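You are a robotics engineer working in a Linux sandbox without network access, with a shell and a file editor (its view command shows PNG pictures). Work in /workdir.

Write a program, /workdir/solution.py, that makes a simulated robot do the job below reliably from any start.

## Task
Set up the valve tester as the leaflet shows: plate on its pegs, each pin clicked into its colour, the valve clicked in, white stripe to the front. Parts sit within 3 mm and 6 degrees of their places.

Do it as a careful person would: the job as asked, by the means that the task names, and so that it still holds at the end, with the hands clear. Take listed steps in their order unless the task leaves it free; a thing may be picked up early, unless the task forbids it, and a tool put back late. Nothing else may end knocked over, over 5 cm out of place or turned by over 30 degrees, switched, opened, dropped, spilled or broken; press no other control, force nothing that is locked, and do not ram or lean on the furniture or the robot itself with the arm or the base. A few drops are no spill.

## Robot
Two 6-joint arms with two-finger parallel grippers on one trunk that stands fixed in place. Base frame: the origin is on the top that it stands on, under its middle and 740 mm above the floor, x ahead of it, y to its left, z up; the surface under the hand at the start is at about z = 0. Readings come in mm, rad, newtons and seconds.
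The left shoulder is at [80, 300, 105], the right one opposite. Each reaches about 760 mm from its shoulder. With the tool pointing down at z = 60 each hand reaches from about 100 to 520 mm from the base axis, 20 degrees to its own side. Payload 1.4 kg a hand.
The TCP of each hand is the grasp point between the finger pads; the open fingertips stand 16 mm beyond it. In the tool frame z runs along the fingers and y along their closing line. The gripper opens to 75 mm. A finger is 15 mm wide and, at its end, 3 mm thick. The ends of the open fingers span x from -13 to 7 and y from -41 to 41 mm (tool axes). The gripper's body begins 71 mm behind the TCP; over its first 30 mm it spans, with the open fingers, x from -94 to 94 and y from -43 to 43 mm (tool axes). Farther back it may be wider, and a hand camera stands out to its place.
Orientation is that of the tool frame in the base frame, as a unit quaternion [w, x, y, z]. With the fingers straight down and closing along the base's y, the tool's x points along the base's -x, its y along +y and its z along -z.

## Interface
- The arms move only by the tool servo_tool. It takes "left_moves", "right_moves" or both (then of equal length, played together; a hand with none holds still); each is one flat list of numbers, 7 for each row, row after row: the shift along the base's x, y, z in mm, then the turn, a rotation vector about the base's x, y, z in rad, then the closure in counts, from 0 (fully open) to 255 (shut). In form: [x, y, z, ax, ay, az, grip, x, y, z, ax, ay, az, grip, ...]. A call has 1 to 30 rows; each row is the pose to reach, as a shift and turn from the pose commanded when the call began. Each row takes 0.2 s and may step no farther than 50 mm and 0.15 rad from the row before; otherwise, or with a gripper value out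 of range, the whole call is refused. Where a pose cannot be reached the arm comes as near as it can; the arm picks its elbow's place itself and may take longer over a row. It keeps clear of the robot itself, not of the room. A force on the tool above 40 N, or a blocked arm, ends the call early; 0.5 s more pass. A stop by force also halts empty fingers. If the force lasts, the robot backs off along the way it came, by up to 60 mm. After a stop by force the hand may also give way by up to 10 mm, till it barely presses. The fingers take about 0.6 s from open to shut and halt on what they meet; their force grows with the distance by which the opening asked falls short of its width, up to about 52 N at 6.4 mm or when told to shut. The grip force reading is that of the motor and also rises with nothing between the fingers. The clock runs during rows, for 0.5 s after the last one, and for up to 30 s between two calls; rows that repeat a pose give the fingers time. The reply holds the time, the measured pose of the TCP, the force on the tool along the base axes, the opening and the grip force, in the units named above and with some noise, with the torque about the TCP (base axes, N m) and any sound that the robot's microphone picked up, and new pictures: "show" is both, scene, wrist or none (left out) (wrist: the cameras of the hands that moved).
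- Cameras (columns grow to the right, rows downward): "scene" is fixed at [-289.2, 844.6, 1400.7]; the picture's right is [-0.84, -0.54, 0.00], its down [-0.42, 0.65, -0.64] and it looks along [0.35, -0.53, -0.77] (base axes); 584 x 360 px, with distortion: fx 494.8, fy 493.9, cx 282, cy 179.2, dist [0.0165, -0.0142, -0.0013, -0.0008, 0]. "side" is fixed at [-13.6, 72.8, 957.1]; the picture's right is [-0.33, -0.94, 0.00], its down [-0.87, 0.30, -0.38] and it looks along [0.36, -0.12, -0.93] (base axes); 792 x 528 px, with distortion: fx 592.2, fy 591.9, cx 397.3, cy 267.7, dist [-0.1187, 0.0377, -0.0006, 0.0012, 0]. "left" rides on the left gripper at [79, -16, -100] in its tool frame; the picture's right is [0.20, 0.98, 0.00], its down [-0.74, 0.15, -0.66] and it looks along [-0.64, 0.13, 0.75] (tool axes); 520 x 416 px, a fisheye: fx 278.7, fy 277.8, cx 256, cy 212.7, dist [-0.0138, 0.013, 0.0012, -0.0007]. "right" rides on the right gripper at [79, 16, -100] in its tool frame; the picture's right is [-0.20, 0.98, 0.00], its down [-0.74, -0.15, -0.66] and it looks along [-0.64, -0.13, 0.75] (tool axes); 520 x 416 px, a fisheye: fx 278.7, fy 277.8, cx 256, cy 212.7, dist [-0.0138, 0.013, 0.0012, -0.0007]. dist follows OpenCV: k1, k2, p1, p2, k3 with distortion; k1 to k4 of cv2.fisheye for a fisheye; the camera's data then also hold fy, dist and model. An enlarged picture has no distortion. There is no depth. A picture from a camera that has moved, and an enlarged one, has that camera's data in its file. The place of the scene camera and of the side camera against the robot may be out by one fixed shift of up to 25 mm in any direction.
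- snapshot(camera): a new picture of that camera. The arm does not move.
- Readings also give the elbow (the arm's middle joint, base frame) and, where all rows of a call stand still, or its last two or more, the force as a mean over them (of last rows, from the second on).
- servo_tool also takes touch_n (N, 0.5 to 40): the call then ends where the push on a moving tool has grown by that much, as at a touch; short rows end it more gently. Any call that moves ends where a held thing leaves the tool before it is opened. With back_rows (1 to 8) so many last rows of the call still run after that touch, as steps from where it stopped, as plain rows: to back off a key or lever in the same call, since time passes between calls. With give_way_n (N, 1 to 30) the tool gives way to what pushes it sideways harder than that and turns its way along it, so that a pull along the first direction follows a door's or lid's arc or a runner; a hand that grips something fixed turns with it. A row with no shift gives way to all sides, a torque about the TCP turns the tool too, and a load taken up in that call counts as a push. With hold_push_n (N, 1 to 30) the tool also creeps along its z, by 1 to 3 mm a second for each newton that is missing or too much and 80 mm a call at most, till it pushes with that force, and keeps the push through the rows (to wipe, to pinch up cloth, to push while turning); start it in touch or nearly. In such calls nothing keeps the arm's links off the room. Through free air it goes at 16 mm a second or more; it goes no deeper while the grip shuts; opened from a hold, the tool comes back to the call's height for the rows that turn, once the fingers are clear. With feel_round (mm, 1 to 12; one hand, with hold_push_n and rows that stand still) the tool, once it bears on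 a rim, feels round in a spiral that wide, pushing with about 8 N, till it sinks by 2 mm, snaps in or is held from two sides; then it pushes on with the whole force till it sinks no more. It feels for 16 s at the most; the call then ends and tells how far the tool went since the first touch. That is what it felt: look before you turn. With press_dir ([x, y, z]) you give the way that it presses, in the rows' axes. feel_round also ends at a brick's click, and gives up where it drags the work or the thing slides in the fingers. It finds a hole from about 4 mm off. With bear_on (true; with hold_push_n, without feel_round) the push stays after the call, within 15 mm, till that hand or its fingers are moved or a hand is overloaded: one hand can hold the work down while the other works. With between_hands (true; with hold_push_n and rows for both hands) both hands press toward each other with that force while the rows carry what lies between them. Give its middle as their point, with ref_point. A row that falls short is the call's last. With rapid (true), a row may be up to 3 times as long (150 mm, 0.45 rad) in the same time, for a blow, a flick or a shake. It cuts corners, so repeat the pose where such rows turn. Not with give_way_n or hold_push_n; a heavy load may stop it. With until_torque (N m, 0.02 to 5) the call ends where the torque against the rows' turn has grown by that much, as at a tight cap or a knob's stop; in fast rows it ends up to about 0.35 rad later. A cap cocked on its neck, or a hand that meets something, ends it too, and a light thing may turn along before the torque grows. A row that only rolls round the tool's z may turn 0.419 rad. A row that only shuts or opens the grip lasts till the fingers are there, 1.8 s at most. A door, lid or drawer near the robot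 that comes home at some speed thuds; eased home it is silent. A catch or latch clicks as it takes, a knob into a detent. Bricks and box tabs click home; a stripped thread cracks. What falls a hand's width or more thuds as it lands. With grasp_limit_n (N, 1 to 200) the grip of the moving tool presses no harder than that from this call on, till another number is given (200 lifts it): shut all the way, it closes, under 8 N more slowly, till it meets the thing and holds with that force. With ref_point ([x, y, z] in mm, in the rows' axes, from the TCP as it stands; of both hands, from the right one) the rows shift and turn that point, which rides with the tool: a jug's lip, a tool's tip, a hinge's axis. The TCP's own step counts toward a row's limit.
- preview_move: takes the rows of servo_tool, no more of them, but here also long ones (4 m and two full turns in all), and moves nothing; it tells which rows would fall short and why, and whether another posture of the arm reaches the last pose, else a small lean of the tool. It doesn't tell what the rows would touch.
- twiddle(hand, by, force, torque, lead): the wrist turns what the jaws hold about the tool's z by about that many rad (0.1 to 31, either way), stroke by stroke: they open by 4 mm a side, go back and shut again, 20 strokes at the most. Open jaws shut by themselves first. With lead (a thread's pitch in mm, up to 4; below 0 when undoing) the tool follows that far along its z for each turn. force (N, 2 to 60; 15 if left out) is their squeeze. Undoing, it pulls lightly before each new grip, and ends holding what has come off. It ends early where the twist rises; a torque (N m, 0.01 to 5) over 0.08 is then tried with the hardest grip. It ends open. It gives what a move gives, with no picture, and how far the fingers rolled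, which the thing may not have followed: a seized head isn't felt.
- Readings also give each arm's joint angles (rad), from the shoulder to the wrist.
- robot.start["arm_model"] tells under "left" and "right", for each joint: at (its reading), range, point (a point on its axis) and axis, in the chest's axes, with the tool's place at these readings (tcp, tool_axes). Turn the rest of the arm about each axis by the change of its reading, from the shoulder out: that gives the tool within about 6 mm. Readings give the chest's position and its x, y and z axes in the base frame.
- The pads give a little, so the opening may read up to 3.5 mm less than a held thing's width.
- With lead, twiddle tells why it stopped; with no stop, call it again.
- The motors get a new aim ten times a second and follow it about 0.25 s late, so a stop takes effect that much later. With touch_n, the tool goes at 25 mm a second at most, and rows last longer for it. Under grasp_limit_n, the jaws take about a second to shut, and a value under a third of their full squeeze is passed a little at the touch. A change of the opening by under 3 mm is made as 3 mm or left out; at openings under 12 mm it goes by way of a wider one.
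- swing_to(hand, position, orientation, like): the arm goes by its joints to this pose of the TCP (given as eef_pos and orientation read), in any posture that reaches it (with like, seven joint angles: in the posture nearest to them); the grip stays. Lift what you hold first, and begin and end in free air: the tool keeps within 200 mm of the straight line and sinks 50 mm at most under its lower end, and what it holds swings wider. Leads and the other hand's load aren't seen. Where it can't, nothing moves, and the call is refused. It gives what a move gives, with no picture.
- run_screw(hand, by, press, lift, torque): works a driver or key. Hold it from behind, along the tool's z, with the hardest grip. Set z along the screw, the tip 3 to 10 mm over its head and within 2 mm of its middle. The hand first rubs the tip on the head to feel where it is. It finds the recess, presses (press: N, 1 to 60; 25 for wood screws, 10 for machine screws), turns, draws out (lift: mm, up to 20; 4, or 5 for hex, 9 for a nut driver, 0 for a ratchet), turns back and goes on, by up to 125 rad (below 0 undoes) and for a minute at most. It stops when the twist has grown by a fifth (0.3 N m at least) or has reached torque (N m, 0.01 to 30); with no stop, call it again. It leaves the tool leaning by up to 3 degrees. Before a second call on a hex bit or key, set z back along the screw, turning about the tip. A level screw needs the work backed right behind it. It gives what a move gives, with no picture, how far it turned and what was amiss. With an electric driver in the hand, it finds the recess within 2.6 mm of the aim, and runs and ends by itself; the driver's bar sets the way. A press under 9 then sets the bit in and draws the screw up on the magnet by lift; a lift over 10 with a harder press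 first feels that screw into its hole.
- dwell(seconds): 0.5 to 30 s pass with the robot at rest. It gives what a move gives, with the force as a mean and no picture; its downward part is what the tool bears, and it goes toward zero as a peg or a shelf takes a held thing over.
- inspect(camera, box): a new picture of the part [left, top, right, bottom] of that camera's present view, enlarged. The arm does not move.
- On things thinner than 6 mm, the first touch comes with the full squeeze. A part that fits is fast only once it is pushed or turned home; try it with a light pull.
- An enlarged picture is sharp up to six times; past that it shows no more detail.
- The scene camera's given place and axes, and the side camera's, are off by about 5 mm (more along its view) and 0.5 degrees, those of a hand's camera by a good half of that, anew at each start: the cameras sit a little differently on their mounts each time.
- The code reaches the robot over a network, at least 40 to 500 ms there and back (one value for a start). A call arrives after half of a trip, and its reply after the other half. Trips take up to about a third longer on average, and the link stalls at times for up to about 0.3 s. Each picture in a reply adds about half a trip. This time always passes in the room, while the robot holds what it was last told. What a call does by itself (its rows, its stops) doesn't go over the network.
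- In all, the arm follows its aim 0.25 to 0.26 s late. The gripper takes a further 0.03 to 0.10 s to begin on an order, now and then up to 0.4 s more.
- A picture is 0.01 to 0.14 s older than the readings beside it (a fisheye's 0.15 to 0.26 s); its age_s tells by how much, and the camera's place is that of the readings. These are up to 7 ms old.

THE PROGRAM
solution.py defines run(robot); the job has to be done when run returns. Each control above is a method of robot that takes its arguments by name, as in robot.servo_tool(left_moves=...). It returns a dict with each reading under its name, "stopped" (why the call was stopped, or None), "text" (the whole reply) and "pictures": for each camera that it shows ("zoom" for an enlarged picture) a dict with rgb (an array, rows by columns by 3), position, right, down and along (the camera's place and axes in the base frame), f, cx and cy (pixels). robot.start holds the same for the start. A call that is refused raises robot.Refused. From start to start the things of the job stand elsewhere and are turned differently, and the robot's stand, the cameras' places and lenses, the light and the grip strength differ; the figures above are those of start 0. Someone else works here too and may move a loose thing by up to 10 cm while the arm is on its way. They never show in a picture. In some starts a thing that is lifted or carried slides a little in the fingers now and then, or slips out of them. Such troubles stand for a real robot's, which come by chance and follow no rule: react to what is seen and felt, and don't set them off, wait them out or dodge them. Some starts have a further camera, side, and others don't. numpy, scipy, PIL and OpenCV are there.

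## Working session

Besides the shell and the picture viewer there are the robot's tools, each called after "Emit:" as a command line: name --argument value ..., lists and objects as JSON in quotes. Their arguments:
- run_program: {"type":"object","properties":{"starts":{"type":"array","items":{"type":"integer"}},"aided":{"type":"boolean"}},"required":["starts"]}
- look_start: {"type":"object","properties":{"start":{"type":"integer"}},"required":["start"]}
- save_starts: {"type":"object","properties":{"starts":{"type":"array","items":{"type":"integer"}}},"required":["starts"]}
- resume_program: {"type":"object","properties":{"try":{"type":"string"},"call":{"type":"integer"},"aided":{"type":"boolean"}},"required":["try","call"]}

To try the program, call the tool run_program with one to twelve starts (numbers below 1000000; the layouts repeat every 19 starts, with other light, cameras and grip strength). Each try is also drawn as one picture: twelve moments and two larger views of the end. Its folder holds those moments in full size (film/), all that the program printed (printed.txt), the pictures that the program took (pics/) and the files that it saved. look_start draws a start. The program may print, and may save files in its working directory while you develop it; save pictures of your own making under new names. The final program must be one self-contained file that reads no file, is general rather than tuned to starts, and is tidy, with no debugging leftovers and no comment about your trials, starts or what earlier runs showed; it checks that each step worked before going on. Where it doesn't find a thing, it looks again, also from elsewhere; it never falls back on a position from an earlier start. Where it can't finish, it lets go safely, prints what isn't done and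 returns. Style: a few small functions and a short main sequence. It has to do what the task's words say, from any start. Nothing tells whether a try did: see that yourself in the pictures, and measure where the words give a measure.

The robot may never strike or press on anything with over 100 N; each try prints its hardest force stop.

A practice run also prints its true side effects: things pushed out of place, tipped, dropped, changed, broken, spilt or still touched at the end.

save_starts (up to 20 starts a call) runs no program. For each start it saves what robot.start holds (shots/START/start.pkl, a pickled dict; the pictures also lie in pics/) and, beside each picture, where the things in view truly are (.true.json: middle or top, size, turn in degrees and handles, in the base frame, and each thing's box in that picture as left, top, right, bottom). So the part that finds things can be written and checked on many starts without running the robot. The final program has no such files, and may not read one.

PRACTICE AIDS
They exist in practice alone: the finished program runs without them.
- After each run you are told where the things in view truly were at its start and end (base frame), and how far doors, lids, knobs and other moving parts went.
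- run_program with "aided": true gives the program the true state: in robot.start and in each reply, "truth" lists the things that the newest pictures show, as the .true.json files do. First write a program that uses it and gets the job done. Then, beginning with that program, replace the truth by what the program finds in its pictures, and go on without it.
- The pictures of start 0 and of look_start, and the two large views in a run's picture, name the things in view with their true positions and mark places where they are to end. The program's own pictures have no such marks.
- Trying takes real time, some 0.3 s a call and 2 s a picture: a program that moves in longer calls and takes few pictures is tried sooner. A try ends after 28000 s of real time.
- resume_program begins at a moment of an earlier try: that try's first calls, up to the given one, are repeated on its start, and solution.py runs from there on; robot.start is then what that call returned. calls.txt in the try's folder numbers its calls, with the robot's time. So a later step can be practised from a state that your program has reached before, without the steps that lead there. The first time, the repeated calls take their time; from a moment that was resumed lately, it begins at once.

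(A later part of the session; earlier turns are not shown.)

```bash
cd /workdir && wc -l src/*.py && cat src/00_head.py src/10_geom.py src/20_view.py src/22_fit.py
```

```text
   22 src/00_head.py
   93 src/10_geom.py
   89 src/20_view.py
   95 src/22_fit.py
  225 src/30_arm.py
  173 src/40_kit.py
   73 src/50_tester.py
  213 src/60_bench.py
   80 src/70_plan.py
  127 src/80_skills.py
   56 src/90_main.py
 1246 total
"""Sets up the valve tester: plate on its pegs, pins in their colours, valve in its socket.

The hands' cameras first study the tester's jacks, which tells where the tester stands and how far
the arms are off their readings. Each part is then found, gripped and guided in while both hands'
cameras watch it. Lengths are in mm and angles in rad; a pose is a 4 x 4 matrix, or a stack of them.
"""
from contextlib import suppress
from itertools import combinations, permutations, product

import cv2
import numpy as np
from scipy.ndimage import gaussian_filter, maximum_filter, maximum_filter1d
from scipy.optimize import least_squares
from scipy.spatial.transform import Rotation

X, Y, Z = np.eye(3)
DEG = np.pi / 180


class Trouble(Exception):
    """A step did not work."""


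# ---------------------------------------------------------------- geometry

def pose(shift=(0, 0, 0), turn=(0, 0, 0)):
    shift, turn = np.broadcast_arrays(shift, turn)
    T = np.zeros(shift.shape[:-1] + (4, 4))
    T[..., :3, :3] = Rotation.from_rotvec(np.array(turn, float).reshape(-1, 3)).as_matrix().reshape(*turn.shape, 3)
    T[..., :3, 3], T[..., 3, 3] = shift, 1
    return T


def rot(axis, angle):
    return pose(turn=np.multiply.outer(angle, axis))


def place(T):
    return T[..., :3, 3]


def apply(T, points):
    points = np.asarray(points) @ np.swapaxes(T[..., :3, :3], -1, -2)
    return points + (place(T)[..., None, :] if points.ndim >= T.ndim > 2 else place(T))


def inv(T):
    return np.linalg.inv(T)


def length(v):
    return np.linalg.norm(v, axis=-1)


def unit(v):
    return v / (length(v)[..., None] + 1e-12)


def ramp(value, low, high):
    return np.clip((value - low) / (high - low), 0, 1)


def change(old, new):
    """Shift and turn, along the base axes, that take one pose to another."""
    turn = Rotation.from_matrix((new @ inv(old))[..., :3, :3]).as_rotvec()
    return np.concatenate([place(new) - place(old), turn], -1)


def changed(T, step):
    return pose(place(T) + step[..., :3], step[..., 3:]) @ pose(-place(T)) @ T


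def raised(T, height):
    return pose(np.multiply.outer(height, Z)) @ T


def heading_of(v):
    return np.arctan2(v[..., 1], v[..., 0])


def hand_pose(point, heading, tilt):
    """Fingers down, then tilted so that they point towards the heading."""
    return pose(point) @ rot(Z, heading) @ rot(Y, np.pi - tilt)


def every(*choices):
    """All combinations of the choices, as one array for each."""
    return np.array(list(product(*choices)), float).T


def prism(low, high, radius=0, half=(0, 0), at=(0, 0)):
    """An upright solid, a box widened by a radius, as its pose and its sizes."""
    return pose((*at, (low + high) / 2)), np.array([*half, (high - low) / 2, radius])


def placed(T, solids):
    return [(T @ middle, sizes) for middle, sizes in solids]


def gaps(points, solids):
    """How far each point is from the nearest solid; below zero inside one."""
    def beyond(a, b):
        return np.sqrt(np.maximum(a, 0)**2 + np.maximum(b, 0)**2) + np.minimum(np.maximum(a, b), 0)
    columns = np.vstack([points.reshape(-1, 3).T, np.ones(points.size // 3)], dtype=np.float32)
    nearest = np.full(columns.shape[1], 1e3, np.float32)
    for middle, sizes in solids:
        x, y, up = abs(np.float32(inv(middle)[:3]) @ columns) - np.float32(sizes[:3, None])
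        nearest = np.minimum(nearest, beyond(beyond(x, y) - np.float32(sizes[3]), up))
    return nearest.reshape(points.shape[:-1])


def clearance(poses, balls, solids):
    """For each pose, how far its balls (x, y, z, radius) stay from the solids."""
    return (gaps(apply(poses, balls[:, :3]), solids) - balls[:, 3]).min(-1)


# ---------------------------------------------------------------- pictures

class View:
    """An enlarged (pinhole) picture and the pose of its camera."""

    def __init__(self, picture, camera):
        self.rgb = np.asarray(picture["rgb"], np.float32)
        self.f, self.centre = picture["f"], np.array([picture["cx"], picture["cy"]])
        self.camera, self.painted = camera, {}

    def project(self, points):
        local = apply(inv(self.camera), points)
        return local[..., :2] / np.maximum(local[..., 2:], 1) * self.f + self.centre

    def on_level(self, pixels, z):
        rays = np.c_[(pixels - self.centre) / self.f, np.ones(len(pixels))] @ self.camera[:3, :3].T
        return place(self.camera) + rays * (z - self.camera[2, 3]) / np.minimum(rays[:, 2:], -1e-3)

    def sample(self, points, paint=None):
        """At a table of points: the colours (NaN outside the picture), and how well they suit a paint."""
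        if paint not in self.painted:
            self.painted[paint] = np.dstack([self.rgb, paint(self.rgb) if paint else 0 * self.rgb[..., 0] + 1])
        values = cv2.remap(self.painted[paint], self.project(points).astype(np.float32), None, cv2.INTER_LINEAR,
                           borderValue=(np.nan, np.nan, np.nan, 0))
        return values[..., :3], values[..., 3]


def camera_pose(picture):
    axes = np.array([picture["right"], picture["down"], picture["along"]]).T
    return pose(picture["position"], Rotation.from_matrix(axes).as_rotvec())


def hsv(colours):
    return np.moveaxis(cv2.cvtColor(colours / 255, cv2.COLOR_RGB2HSV), -1, 0)


def hue_paint(hue, leeway, saturation):
    """A paint tells how well colours suit it, from 0 to 1."""
    def paint(colours):
        h, s, v = hsv(colours)
        return (ramp(abs((h - hue + 180) % 360 - 180), 1.6 * leeway, leeway)
                * ramp(s, saturation - 0.08, saturation + 0.08) * ramp(v, 0.05, 0.1))
    return paint


def blueness(colours):
    red, _, blue = np.moveaxis(colours, -1, 0)
    return (blue - red) / (blue + red + 30)


def dark(colours):
    return ramp(hsv(colours)[2], 0.45, 0.27) * ramp(blueness(colours), 0.18, 0.1)


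def black(colours):
    red, green, _ = np.moveaxis(colours, -1, 0)
    return dark(colours) * ramp(abs((green - red) / (green + red + 30) + 0.1), 0.22, 0.15)


def glossy(paint):
    """The paint on a shiny part, which looks dark where it mirrors things of other colours."""
    return lambda colours: np.maximum(paint(colours), 0.75 * dark(colours))


def brass(colours):
    red, green, blue = np.moveaxis(colours, -1, 0)
    return 0.25 + 0.75 * ramp((np.minimum(red, green) - blue) / (blue + red + 30), -0.04, 0.06)


def pale(colours):
    _, s, v = hsv(colours)
    return ramp(s, 0.48, 0.34) * ramp(v, 0.12, 0.25) * ramp(blueness(colours), 0.09, 0.02)


def white(colours):
    return pale(colours) * ramp(hsv(colours)[2], 0.35, 0.65)


PAINTS = {"red": hue_paint(0, 16, 0.45), "yellow": hue_paint(47, 12, 0.62), "green": hue_paint(135, 30, 0.35),
          "blue": hue_paint(222, 12, 0.5), "black": black}


def spots(view, paint, area, radius, most=3):
    """Where on a level table of points, 2 mm apart, the view shows a patch of this paint; best first."""
    suits = view.sample(area, paint)[1]
    clear = gaussian_filter(suits, radius / 4) - 1.3 * gaussian_filter(suits, 1.3 * radius)
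    peaks = (clear > max(0.12, 0.4 * clear.max())) & (clear == maximum_filter(clear, int(1.5 * radius)))
    return area[peaks][np.argsort(-clear[peaks])][:most]

# ---------------------------------------------------------------- fitting shapes to pictures
# A shape is a list of convex pieces, each as its corners and its paint (or None).

def lathe(profile, at=(0, 0)):
    """Corners of a round piece from its (radius, height) pairs."""
    angles = np.arange(0, 360, 10) * DEG
    return np.array([(at[0] + r * np.cos(a), at[1] + r * np.sin(a), z) for r, z in profile for a in angles])


def brick(*spans):
    return every(*spans).T


def best(fits):
    """Of several (pose, score) pairs, the one with the highest score."""
    return max(fits, key=lambda one: one[1], default=(None, 0))


def outline(corners, eye):
    """Points along a piece's outline as seen from the eye, and unit steps out of it across the view."""
    sight = unit(corners.mean(0) - eye)
    right = unit(np.cross(sight, (0.6, 0.48, 0.64)))
    rays = (corners - eye) / ((corners - eye) @ sight)[:, None]
    flat = 300 * rays @ np.c_[right, np.cross(sight, right)]
    loop = cv2.convexHull(flat.astype(np.float32), returnPoints=False).ravel()
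    loop = np.r_[loop, loop[0]]
    run = np.r_[0, np.cumsum(np.linalg.norm(np.diff(flat[loop], axis=0), axis=1) + 1e-6)]
    count = int(np.clip(run[-1] / 2, 24, 80))
    places = np.interp((np.arange(count) + 0.5) / count * run[-1], run, np.arange(len(loop)))
    first = places.astype(int)
    a, b = corners[loop[first]], corners[loop[first + 1]]
    points = a + (b - a) * (places - first)[:, None]
    return points, unit(np.cross(b - a, points - eye))


def contrast(one, other):
    return np.nan_to_num(length((one - other) / (one + other + 50)))


def likeness(shape, view, poses, width):
    """For many poses near the first: whether a border lies within the width of each outline point."""
    found = []
    for corners, paint in shape:
        points, out = outline(corners, apply(inv(poses[0]), place(view.camera)))
        inward = np.minimum(width, ((points - corners.mean(0)) * out).sum(1, keepdims=True))
        (inner, within), (outer, beyond) = (view.sample(apply(poses, points + far * out), paint) for far in (-inward, width))
        jump = contrast(inner, outer)
        found.append(within * (1 - 0.7 * beyond * bool(paint)) * jump**2 / (jump**2 + 0.1**2))
    return np.hstack(found)


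def edges(shape, view, T, offsets):
    """For each outline point: how it moves across with the pose, and how clear an edge lies at each offset."""
    eye = apply(inv(T), place(view.camera))
    stride = int(round(max(1.2 * length(eye) / view.f / (offsets[1] - offsets[0]), 1)))
    wider = (np.arange(len(offsets) + 6 * stride) - 3 * stride) * (offsets[1] - offsets[0]) + offsets[0]
    levers, clearness = [], []

    def at(values, shift):
        return values[:, (3 + shift) * stride:][:, :len(offsets)]
    for corners, paint in shape:
        points, out = outline(corners, eye)
        colours, suits = view.sample(apply(T, points[:, None] + out[:, None] * wider[:, None]), paint)
        jump = np.pad(contrast(colours[:, 2 * stride:], colours[:, :-2 * stride]), ((0, 0), (stride, stride)))
        peaks = at(jump * (jump >= maximum_filter1d(jump, 2 * stride + 1)), 0)
        suits = np.maximum(at(suits, -2), at(suits, -3)) * (1 - 0.5 * at(suits, 2) * bool(paint))
        levers.append(np.c_[out, np.cross(points, out)])
        clearness.append(suits * peaks**2 / (peaks**2 + 0.04**2))
    return np.vstack(levers), np.vstack(clearness)


def fit(shape, views, start, spread, trials=200):
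    """The pose that lays a shape's outline on the edges seen, and the share of it that finds an edge.

    The spread tells how far the start may be out, along and about its own axes.
    """
    spread = np.maximum(spread, 1e-6)
    chance, step, coarsest = np.random.default_rng(0), np.zeros(6), min(spread[:3].max(), 3)
    for scale, width in ((1, 0.73 * coarsest), (0.55, coarsest / 2), (0.25, coarsest / 3)):
        steps = step + chance.normal(size=(trials, 6)) * spread * scale * (np.arange(trials) > 0)[:, None]
        scores = np.hstack([likeness(shape, view, start @ pose(steps[:, :3], steps[:, 3:]), width) for view in views])
        step = steps[np.argmax(scores.mean(1) - 0.003 * ((steps / spread)**2).sum(1))]
    finest = max(1.0, *(4 * length(place(view.camera) - place(start)) / view.f for view in views))
    for reach in np.geomspace(max(coarsest, finest), finest, 3):
        offsets, T, move = np.linspace(-reach, reach, 61), start @ pose(step[:3], step[3:]), np.zeros(6)
        levers, clearness = map(np.vstack, zip(*(edges(shape, view, T, offsets) for view in views)))
        for width in reach * np.array([0.25, 0.2, 0.15, 0.12, 0.1, 0.1]):
            pull = clearness * np.exp(-0.5 * ((offsets - (levers @ move)[:, None]) / width)**2)
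            targets, weights = pull @ offsets / (pull.sum(1) + 1e-9), pull.max(1) / (4 * width)**2
            move = np.linalg.solve(levers.T * weights @ levers + np.diag(spread**-2),
                                   levers.T * weights @ targets - step / spread**2)
        step = step + move
    close = abs(offsets - (levers @ move)[:, None]) < 0.2 + reach / 4
    return start @ pose(step[:3], step[3:]), (clearness * close).max(1).mean()
```

```bash
cd /workdir && cat src/30_arm.py src/40_kit.py src/50_tester.py
```

```text
# ---------------------------------------------------------------- arms

UPPER_ARM, FOREARM, WRIST_LINK, ELBOW_CRANK = 264.0, 252.2, 74.2, 0.240
WRIST_TO_TCP = rot(Y, np.pi) @ pose((44.6, 0, 165.8))
JOINT_LIMITS = np.array([[-2.58, -1.53, 0.5, -1.53, -1.53, -2.05], [2.58, 2.05, 3.05, 1.53, 1.53, 2.05]])
ERROR_SIZES = np.r_[0.02, 0.015, 0.015, 0.05, 0.05, 0.03, 4, 4, 4, 0.006, 0.006, 0.006, 2, 2, 1]
STIFFNESS = np.array([80, 80, 80, 10, 10, 10])      # N m / rad
FINGER_TIP, FINGER_HALF = 16, 6
HAND_SPACE = [prism(-30, 36, 20, (28, 44), (-22, 0)), prism(-150, -15, 22, (98, 46), (3, 0)),
              prism(-330, -130, 75, at=(-45, 0))]      # what the other hand has to stay out of


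def finger_balls(opening, sides=(-1, 1), faces=(0, 1)):
    """The fingers as balls in the tool frame; they grow away from the tips, to leave room there."""
    return np.array([(x, side * (opening / 2 + face * min(2.6 + 0.1 * back + 0.003 * back**2, 14)), FINGER_TIP - back, 0.03 * back)
                     for back in (0, 4, 8, 13, 19, 26, 34, 44, 58, 73) for side in sides for face in faces
                     for x in np.linspace(FINGER_HALF, -FINGER_HALF - back * (0.72 + back / 135), 3 + int(back**0.5))])


class Arm:
    """One arm with its camera. Its poses are true ones: the readings less the errors found so far."""
    latest = None

    def __init__(self, robot, side):
        self.robot, self.side = robot, side
        self.base = np.array(robot.start["chest position"]) + robot.start["arm_model"][side]["point"][0] * (X + Y)
        self.body = [prism(0, 150, 50, at=self.base[:2]), prism(0, 900, 60)]      # its own foot, and the trunk
        self.errors = np.zeros(15)      # joint zeros, camera shift and turn, base shift
        self.fix = None                 # undoes what is left of them at the place where the hand is at work
        self.tcp_seen = None            # where the camera sees the TCP, in its own frame
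        self.snapped = self.fell_short = False
        self.lens = robot.start["pictures"][side]
        self.grip, self.load, self.held = 0, None, None     # closure, the part held, its pose in the tool
        Arm.latest = robot.start
        self.given_mount = inv(self.reading()) @ camera_pose(self.lens)
        self.park = hand_pose((300, self.base[1], 250), 0, 30 * DEG)

    def forward(self, q):
        swing, shoulder, elbow, wrist, lean, roll = np.moveaxis(q, -1, 0)
        fore, tilt = shoulder + elbow - ELBOW_CRANK, np.pi - shoulder - elbow - wrist
        out = 20 + UPPER_ARM * np.sin(shoulder) + FOREARM * np.sin(fore) + WRIST_LINK * np.sin(tilt)
        up = UPPER_ARM * np.cos(shoulder) + FOREARM * np.cos(fore) - WRIST_LINK * np.cos(tilt)
        return (pose(self.base) @ rot(Z, swing) @ pose(np.stack([out, 0 * up, up], -1))
                @ rot(Y, -tilt) @ rot(X, lean) @ rot(Z, roll) @ WRIST_TO_TCP)

    def joints(self, T):
        wrist = pose(-self.base) @ T @ inv(WRIST_TO_TCP)
        swing = heading_of(place(wrist))
        wrist = rot(Z, -swing) @ wrist
        tilt = np.arctan2(-wrist[..., 0, 2], wrist[..., 2, 2])
        lean = np.arcsin(np.clip(-wrist[..., 1, 2], -1, 1))
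        roll = np.arctan2(wrist[..., 1, 0], wrist[..., 1, 1])
        out, up = wrist[..., 0, 3] - 20 - WRIST_LINK * np.sin(tilt), wrist[..., 2, 3] + WRIST_LINK * np.cos(tilt)
        bend = np.arccos(np.clip((out**2 + up**2 - UPPER_ARM**2 - FOREARM**2) / (2 * UPPER_ARM * FOREARM), -1, 1))
        shoulder = np.arctan2(out, up) - np.arctan2(FOREARM * np.sin(bend), UPPER_ARM + FOREARM * np.cos(bend))
        elbow = bend + ELBOW_CRANK
        return np.stack([swing, shoulder, elbow, np.pi - tilt - shoulder - elbow, lean, roll], -1)

    def slack(self, q):
        """What the joints stand off their readings: wrong zeros, and the sag under the arm's weight."""
        upper, hand = np.sin(q[..., 1:2]), np.sin(q[..., 1:4].sum(-1, keepdims=True))
        sag = upper * (0, 1.05, 0, 0, 0, 0) + hand * (0, 1.1, 0, 0.6, 0, 0) + (0, -0.9, 0.8, 0.6, 0, 0)
        return self.errors[:6] + sag * DEG

    def offset(self):
        return (pose() if self.fix is None else self.fix) @ pose(self.errors[12:])

    def true_pose(self, q):
        return self.offset() @ self.forward(q + self.slack(q))

    def motor_angles(self, T):
        q = self.joints(inv(self.offset()) @ T)
        return q - self.slack(q - self.slack(q))

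    def margin(self, T):
        """How far the joints stay from their ends."""
        q = self.motor_angles(T)
        return np.minimum(q - JOINT_LIMITS[0], JOINT_LIMITS[1] - q).min(-1)

    def reading(self):
        w, x, y, z = Arm.latest[self.side + "_orientation"]
        return pose(Arm.latest[self.side + "_eef_pos"], Rotation.from_quat([x, y, z, w]).as_rotvec())

    def tool(self):
        return self.true_pose(self.joints(self.reading()))

    def mount(self):
        return self.given_mount @ pose(self.errors[6:9], self.errors[9:12])

    def width(self):
        return Arm.latest[self.side + "_gripper_width"]

    def balls(self, opening):
        """The hand, with the space that its fingers close over, as balls in the tool frame."""
        body = [(x, y, -77, 18) for x in (-79, -56, -33, -9) for y in (-30, 0, 30)]
        wrist = [(-45, 0, z, 36) for z in (-110, -140, -170, -200)]
        lens = place(self.given_mount)
        camera = [(*(lens + (8, 0, -12) + corner), 10) for corner in brick((-7, 7), (-7, 7), (-7, 7))]
        stalk = [(x, lens[1] * x / 80, -118, 14) for x in (0, 20, 40, 60)]
        return np.vstack([finger_balls(opening), finger_balls(0, [0], [0]), body, wrist, camera, stalk])

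    def rows(self, steps):
        return {self.side + "_moves": [float(v) for step in steps for v in (*step, self.grip)]}

    def can_play(self, steps):
        return "fall short" not in self.robot.preview_move(**self.rows(steps))["text"]

    def reaches(self, T):
        """Whether the arm can take a pose without meeting the robot's body; near the body, the robot is asked."""
        if clearance(T, self.balls(0), self.body) > 60:
            return True
        way = np.linspace(self.joints(self.reading()), self.motor_angles(T), 7)[1:]
        return self.can_play(change(self.reading(), self.forward(way)))

    def play(self, steps, **options):
        """Runs rows given as shifts and turns from the present command."""
        try:
            Arm.latest = self.robot.servo_tool(**self.rows(steps), **options)
        except self.robot.Refused as refusal:
            raise Trouble(f"a move of the {self.side} arm was refused: {refusal}") from None
        self.snapped |= "snap" in str(Arm.latest.get("heard"))
        self.fell_short = "out of reach" in Arm.latest["text"]
        if Arm.latest["stopped"]:
            raise Trouble(f"the {self.side} arm stopped: {Arm.latest['stopped']}")

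    def follow(self, path):
        for first in range(0, len(path), 30):
            self.play(change(self.reading(), self.forward(self.motor_angles(path[first:first + 30]))))

    def line(self, goal, pace=20):
        """Straight to the goal, so many mm a row."""
        start = self.tool()
        step = change(start, goal)
        rows = int(max(length(step[:3]) / pace, length(step[3:]) / 0.08)) + 1
        self.follow(changed(start, np.minimum(np.arange(1, rows + 2) / rows, 1)[:, None] * step))

    def arc(self, q0, q1):
        """The poses on the way between two postures when all joints turn evenly."""
        far = length(change(self.true_pose(q0), self.true_pose(q1)) / (28, 28, 28, 0.11, 0.11, 0.11))
        rows = int(max(far, abs(q1 - q0).max() / 0.07)) + 1
        return self.true_pose(np.linspace(q0, q1, rows + 1)[1:])

    def lower(self, goal):
        """Comes down to a pose in ever shorter steps, as the joints stick and slip; returns how high it ends."""
        lead = 0
        while (height := change(goal, self.tool())[2]) > 1.2:
            if lead > 18:
                if self.fell_short:
                    raise Trouble(f"the {self.side} hand cannot reach down")
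                self.play(np.outer((0.5, 1, 1), (0, 0, lead - 3, 0, 0, 0)))
                break
            stage = raised(goal, min(0.3 * height - 1, height - 2.5))
            self.line(stage, 3 + height / 8)
            lead += change(stage, self.tool())[2]
        return height

    def hop(self, goal):
        """Goes up and comes down anew, which frees the joints and so takes the tool over the goal."""
        self.follow(raised(goal, np.array([8, 14, 14, 11, 8, 6, 4, 4])))

    def settle(self, goal):
        for tries_left in (2, 1, 0):
            if self.lower(goal) > 3.5:
                raise Trouble(f"something blocks the {self.side} hand")
            miss = change(self.tool(), goal)
            if tries_left and (length(miss[:2]) > 1.5 or miss[2] > 2 or length(miss[3:]) > 2 * DEG):
                self.hop(goal)
            else:
                return

    def push(self, forces):
        """Pushes the load straight down, harder and harder, till it snaps in; then takes the push off.

        Each joint is set off by what it will give under the force, so that nothing pushes sideways.
        """
        q = self.joints(self.reading())
        levers = change(self.forward(q) @ self.held, self.forward(q + np.eye(6) / 1000) @ self.held)[:, 2]

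        def steps(old, new):
            poses = self.forward(q - np.outer(np.linspace(old, new, 4 + abs(new - old) // 5), levers / STIFFNESS))
            return change(poses[0], np.r_[poses[1:], poses[-1:]])
        force = 0
        for harder in forces:
            if self.snapped or Arm.latest[self.side + "_ft_force"][2] > 29 or not self.can_play(steps(force, harder)):
                break
            self.play(steps(force, harder))
            force = harder
        self.play(steps(force, 0))

    def set_opening(self, width, **options):
        self.grip = int(np.clip(round(255 * (1 - width / 75)), 0, 255))
        self.play(np.zeros((3, 6)), **options)

    def look(self, point, radius):
        """An enlarged picture of what lies within the radius of a point."""
        local = apply(inv(self.tool() @ self.mount()), point)
        f, (rows, columns) = self.lens["f"], self.lens["rgb"].shape[:2]
        middle = (self.lens["cx"], self.lens["cy"]) + unit(local[:2]) * np.arctan2(length(local[:2]), local[2]) * f
        half = np.clip(f * np.arctan2(radius, length(local)), 30, 150)
        middle = np.clip(middle, half, (columns - half, rows - half))
        box = [int(v) for v in (*(middle - half), *(middle + half))]
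        picture = self.robot.inspect(camera=self.side, box=box)["pictures"]["zoom"]
        q = self.joints(camera_pose(picture) @ inv(self.given_mount))
        view = View(picture, self.true_pose(q) @ self.mount())
        view.joints, view.tool = q, self.true_pose(q)
        return view

    def sight_fingers(self):
        """Finds the open fingers in the camera's picture, which tells how the camera sits on the hand."""
        view = self.look(apply(self.tool(), 6 * Z), 54)
        fingers = [(np.array([(x, side * (self.width() / 2 + face * (2.45 + 0.19 * back)), FINGER_TIP - back)
                              for back in (0, 24) for face in (0, 1) for x in (FINGER_HALF, -5.5 - 0.8 * back)]), dark)
                   for side in (-1, 1)]
        seen, score = fit(fingers, [view], view.tool, (3, 3, 3, 0, 0, 0), 600)
        if score > 0.42:
            self.tcp_seen = place(inv(view.camera) @ seen)

    def watching(self, point, heading, elevation, distance, above):
        """The tool pose from which the camera sees a point at such an angle above the fingertips."""
        lens = place(self.mount())
        tool = hand_pose(point, heading, np.pi / 2 - elevation - np.arctan2(lens[0], -lens[2]) + above)
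        sight = (rot(Z, heading) @ rot(Y, elevation))[..., :3, 0]
        return pose(-sight * np.expand_dims(distance, -1) - tool[..., :3, :3] @ lens) @ tool


# ---------------------------------------------------------------- the kit
# The tester's frame lies on the middle of its jack block, x to the back, y to the left.

BOARD, PANEL, BLOCK_TOP = 11, 79, 95
PLATE_THICK, CUP_HEIGHT, HOLDER_HEIGHT = 3, 20, 16
JACKS = brick((-26, 0, 26), (-65, -39, -13, 13, 39, 65), (0,))
PEGS, SOCKET_AT = ((30, -85), (30, 85)), (88, -78)
SLOTS = {"blue": (-26, 39), "red": (26, 65), "yellow": (-26, -65), "green": (26, -39), "black": (-26, -13)}
SOCKET = [(lathe([(17, -16), (17, -2), (16, -1)], SOCKET_AT), None), (lathe([(4.2, -1)], SOCKET_AT), dark)]
SOCKET += [(lathe([(1.55, -1)], SOCKET_AT + 8.77 * np.array([np.cos(a), np.sin(a)])), dark)
           for a in np.arange(22.5, 360, 45) * DEG]
CUP = [(lathe([(8, -20), (8, 0)]), pale), (lathe([(8, 0)]), white), (lathe([(2.6, 0)]), None)]
TESTER_SOLIDS = [prism(-84, -13, half=(90, 125), at=(35, 0)), prism(-16, 0, half=(42, 95)),
                 prism(-16, -1, 17, at=SOCKET_AT), *(prism(0, 10, 3, at=at) for at in PEGS)]
LEAFLET_SOLID = prism(-95, 180, half=(100, 230), at=(290, 0))
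HEADINGS = np.arange(0, 360, 15) * DEG
UPRIGHT, LYING = (3, 3, 1.5, 0, 0, 0), (1.5, 4, 4, 0.2, 0, 0)


def lying(point, heading):
    """The pose of a part on its side: its z is level, its x points down."""
    return pose(point) @ rot(Z, heading) @ rot(Y, np.pi / 2)


def pinch(point, heading, tilt, below):
    """The tool pose that takes a point between the fingers, their lowest corner so far below it."""
    depth = (below - FINGER_HALF * abs(np.sin(tilt))) / np.cos(tilt)
    return hand_pose(point, heading, tilt) @ pose(np.multiply.outer(depth - FINGER_TIP, Z))


def seated(held):
    """Where a round part comes to lie in the tool when the fingers close on it: its axis midway between them."""
    axis = held[..., :3, 2]
    nearest = place(held) - axis * (place(held) * axis).sum(-1, keepdims=True)
    return pose(nearest * (X + Z), np.cross(axis, unit(axis * (X + Z)))) @ pose(-nearest) @ held


def grips_from_above(height, below, tilts, best_tilt):
    """Grips of an upright round part, in its frame, and how well each is liked."""
    heading, tilt = every(HEADINGS, tilts)
    return pinch(height * Z, heading, tilt * DEG, below), -abs(tilt - best_tilt) / 30


class Part:
    """What is known of a part: where it is and how clearly it was seen there, where it was taken, where it goes."""
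    pose = origin = target = None
    score, cameras, faintest = 0, 2, 0.3

    def tester_in(self, view, tester, reach):
        """The tester's pose by the landmark at this part's place, which tells only the shift across the view."""
        steps = np.arange(-reach, reach + 1, 3)
        starts = pose(brick(steps, steps, (0,)) @ view.camera[:3, :3].T) @ tester
        seen, score = best(fit(self.landmark, [view], T, (1.5, 1.5, 1.5, 0, 0, 0), 100) for T in starts)
        shift, sight = place(seen) - place(tester), unit(place(self.target) - place(view.camera))
        return pose(shift - sight * (shift @ sight)) @ tester if score > self.least + 0.1 else None


class Plate(Part):
    name, goal, spins, depth = "plate", pose(), [0], 10
    thickness, opening, pushes, height, seat, stands = 16, 34, [6], 19, 0, 1.5
    shape = exposed = [(brick((-42, 42), (-95, 95), (PLATE_THICK,)), None),
                       *((lathe([(9.5, PLATE_THICK)], at), PAINTS[colour]) for colour, at in SLOTS.items()),
                       *((lathe([(2.6, PLATE_THICK)], at), None) for at in SLOTS.values()),
                       *((lathe([(3.4, PLATE_THICK)], at), None) for at in PEGS)]
    solids = [prism(0, PLATE_THICK, half=(42, 95)), prism(0, 19, 8)]
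    balls = brick(np.linspace(-42, 42, 7), np.linspace(-95, 95, 14), (1.5,), (1.5,))
    middle, size, elevation, least = 0, 105, 40, 0.45
    cameras, in_hand = 1, (4, 4, 4, 0.03, 0.05, 0.05)

    def tester_in(self, view, tester, reach):
        seen, count = find_jacks(view)
        return seen if count >= 16 else None

    def guesses(self, view, area):
        seen = {colour: spots(view, PAINTS[colour], area + PLATE_THICK * Z, 9) for colour in ("red", "green", "blue")}
        for one, other in combinations(seen, 2):
            span = np.subtract(SLOTS[other], SLOTS[one])
            for a, b in product(seen[one], seen[other]):
                if abs(length((b - a)[:2]) - length(span)) < 10:
                    yield pose(a, Z * (heading_of(b - a) - heading_of(span))) @ pose(-np.r_[SLOTS[one], PLATE_THICK])

    def spread(self, T):
        return 4, 4, 3, 0.02, 0.02, 0.04

    def shown(self, T):
        return self.shape

    def grips(self, T):
        return grips_from_above(14, 9, (0, 10, 20, 30), 20)

    def resting(self, points, headings):
        return pose(points + BOARD * Z) @ rot(Z, headings)


class Pin(Part):
    spins, depth = HEADINGS, 19
    thickness, opening, pushes, height, seat, stands = 12, 21, range(12, 45, 5), 24, 7, 11
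    solids = [prism(0, 24, 6), prism(-19, 0, 2)]
    balls = np.array([(0, 0, z, 6 if z > 0 else 2) for z in (-17, -11, -5, 5, 12, 19)])
    middle, size, elevation, least = 0, 30, 25, 0.45
    in_hand, faintest = (3.5, 1.2, 3.5, 0.02, 0.1, 0.02), 0.19

    def __init__(self, colour):
        self.name, self.paint, self.goal = colour + " pin", PAINTS[colour], pose((*SLOTS[colour], PLATE_THICK))
        body, shaft = lathe([(6, 0), (6, 22), (5, 24)]), lathe([(2, 0), (2, -17), (0.6, -19)])
        self.shape, self.shiny = [(body, self.paint), (shaft, brass)], glossy(self.paint)
        self.exposed, self.sunk = [(lathe([(6, 0), (6, 9)]), self.shiny), (shaft, None)], [(body, self.shiny)]
        self.landmark = [(lathe([(radius, PLATE_THICK)], SLOTS[colour]), None) for radius in (9.5, 3.2, 2.5)]

    def guesses(self, view, area):
        for point in spots(view, self.paint, area + (CUP_HEIGHT + 12) * Z, 7):
            yield pose(point - 12 * Z)
        for point, heading in product(spots(view, self.paint, area + 6 * Z, 7), HEADINGS[::2]):
            yield lying(point, heading) @ pose(-12 * Z)

    def spread(self, T):
        return UPRIGHT if T[2, 2] > 0.7 else LYING

    def shown(self, T):
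        if T[2, 2] < 0.7:
            return self.shape
        return [self.shape[0], CUP[0]] if T[2, 3] < PANEL else self.sunk

    def grips(self, T):
        if T[2, 2] > 0.7:
            return grips_from_above(16, 8, (15, 25, 35, 45), 25)
        along, heading, skew, tilt = every((-19, -16, -12, -8, 9, 13, 17, 21, 24, 26), (0, 180), (-30, -15, 0, 15, 30),
                                           (-33, -25, -15, 0, 15, 30, 40))
        grips = inv(lying((0, 0, 0), 0)) @ pinch(np.outer(along, X), (heading + skew) * DEG, tilt * DEG, 5)
        free = clearance(grips, finger_balls(self.opening), self.solids) > 1.5
        return grips[free], (-abs(along - 9) / 20 - abs(tilt) / 100 - abs(skew) / 15)[free]

    def resting(self, points, headings):
        return lying(points + (BOARD + 6) * Z, headings)


class Valve(Part):
    name, goal, spins, depth = "valve", pose((*SOCKET_AT, -1)), [0], 15
    thickness, opening, pushes, height, seat, stands = 27, 55, range(12, 45, 5), 75, 7, 7
    shape = exposed = [(lathe([(15.7, 0), (15.7, 20)]), PAINTS["red"]),
                       (lathe([(14, 22), (20.3, 52), (20.3, 60), (13.5, 75)]), None),
                       (lathe([(13.1 * np.cos(a), 84 + 10.5 * np.sin(a)) for a in np.linspace(0, 1.5, 6)]), dark),
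                       (brick((-16.2,), (-1.7, 1.7), (0, 19)), pale)]
    landmark = SOCKET
    solids = [prism(-16, 20, 17), prism(20, 94, 21)]
    balls = np.array([(0, 0, z, r) for z, r in ((-11, 4), (-4, 10), (10, 17), (30, 18), (55, 21), (80, 15))])
    middle, size, elevation, least = 25, 60, 22, 0.35
    in_hand = (3, 1.5, 3, 0.02, 0.06, 0.05)

    def guesses(self, view, area):
        for point in spots(view, PAINTS["red"], area + (HOLDER_HEIGHT + 10) * Z, 16, 2):
            yield self.by_stripe(view, fit(self.shape[:-1], [view], pose(point - 10 * Z), (6, 6, 2, 0.04, 0.04, 0), 500)[0])

    def by_stripe(self, view, T):
        """The pose turned so that the stripe is where the view shows it, or else where the view does not reach."""
        turned = T @ rot(Z, np.arange(360) * DEG)
        facing = ramp(-unit(apply(inv(turned), place(view.camera))[:, :2])[:, 0], 0.3, 0.6)
        stripe = view.sample(apply(turned, brick((-16,), (0,), (6, 10, 14))), pale)[1].mean(1)
        return turned[gaussian_filter(facing * (stripe - 0.4), 4, mode="wrap").argmax()]

    def spread(self, T):
        return 3, 3, 2, 0.04, 0.04, 0.08

    def shown(self, T):
        return self.shape

    def grips(self, T):
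        return grips_from_above(83, 8, (20, 30, 40), 30)

    def resting(self, points, headings):
        return self.pose @ rot(Z, HEADINGS)


# ---------------------------------------------------------------- the tester and the arms' errors

def jack_spots(view):
    """Middles of the bright brass rings on a dark ground."""
    light = view.rgb[..., :2].mean(2)
    ground = cv2.medianBlur(light.astype(np.uint8), 21).astype(np.float32)
    rise = np.clip((light - ground) / (0.6 * ground + 25), 0, 1)
    brass = (rise > 0.5) & (view.rgb[..., 2] < 0.85 * view.rgb[..., 0]) & (ground < 140)
    found = []
    for border in cv2.findContours(brass.astype(np.uint8), cv2.RETR_EXTERNAL, cv2.CHAIN_APPROX_NONE)[0]:
        hull = cv2.convexHull(border)
        if 15 < cv2.contourArea(hull) < 3000:
            disc = cv2.fillConvexPoly(np.zeros_like(light), hull, 1)
            m = cv2.moments(np.maximum(cv2.dilate(disc, None) * rise, cv2.erode(disc, None)))
            found.append((m["m10"] / m["m00"], m["m01"] / m["m00"]))
    return np.array(found).reshape(-1, 2)


def match_jacks(points):
    """For each jack the index of its point, or -1; the points lie roughly as seen from above."""
    best, grid = np.full(len(JACKS), -1), JACKS[:, :2].copy()
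    for middle in points:
        for a, b in permutations(points[abs(length(points - middle) - 26) < 8], 2):
            axes = np.array([a - middle, b - middle]) / 26
            if np.linalg.det(axes) < 0.6 or axes[1, 1] < 0.3:
                continue
            guess = middle + (grid - (0, 13)) @ axes
            for tolerance in (6, 4, 2):
                misses = length(guess[:, None] - points)
                hit = misses.min(1) < tolerance
                warp = cv2.findHomography(grid[hit], points[misses.argmin(1)[hit]])[0] if hit.sum() > 8 else None
                if warp is None:
                    break
                guess = cv2.perspectiveTransform(grid[None], warp)[0]
            else:
                if hit.sum() > (best >= 0).sum():
                    best = np.where(hit, misses.argmin(1), -1)
    return best


def find_jacks(view):
    """The tester's pose as this view has it and how many jacks bear that out; None and 0 without any."""
    pixels = jack_spots(view)
    points = view.on_level(pixels, BLOCK_TOP)[:, :2]
    index = match_jacks(points)
    seen = index >= 0
    if not seen.any():
        return None, 0
    (cos, _, x), (sin, _, y) = cv2.estimateAffinePartial2D(JACKS[seen, :2], points[index[seen]], method=cv2.LMEDS)[0]
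    guess = pose((x, y, BLOCK_TOP), Z * np.arctan2(sin, cos))
    best = least_squares(lambda s: (view.project(apply(changed(guess, s), JACKS[seen])) - pixels[index[seen]]).ravel(),
                         np.zeros(6), x_scale=(1, 1, 1, 0.01, 0.01, 0.01), loss="soft_l1", f_scale=0.2)
    return changed(guess, best.x), (length(best.fun.reshape(-1, 2)) < 1).sum()


def calibrate(sightings, tester):
    """Finds the errors that make each arm's sightings (joints, tester in the camera) agree; returns the tester."""
    def take(values):
        for arm, errors in zip(sightings, values[3:].reshape(len(sightings), -1)):
            arm.errors = errors * ERROR_SIZES
        return pose((*values[:2], BLOCK_TOP), Z * values[2])

    def misfit(values):
        T = take(values)
        misses = [change(T, arm.true_pose(np.array(q)) @ arm.mount() @ np.array(seen))
                  for arm, (q, seen) in ((arm, zip(*pairs)) for arm, pairs in sightings.items())]
        fingers = [apply(arm.mount(), arm.tcp_seen) / 0.4 for arm in sightings if arm.tcp_seen is not None]
        return np.r_[(np.vstack(misses) / (0.8, 0.8, 0.8, 0.003, 0.003, 0.003)).ravel(), np.ravel(fingers), values[3:]]

    start = np.r_[tester[:2, 3], heading_of(tester[:, 0]), np.ravel([arm.errors / ERROR_SIZES for arm in sightings])]
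    return take(least_squares(misfit, start, loss="soft_l1", f_scale=2).x)
```

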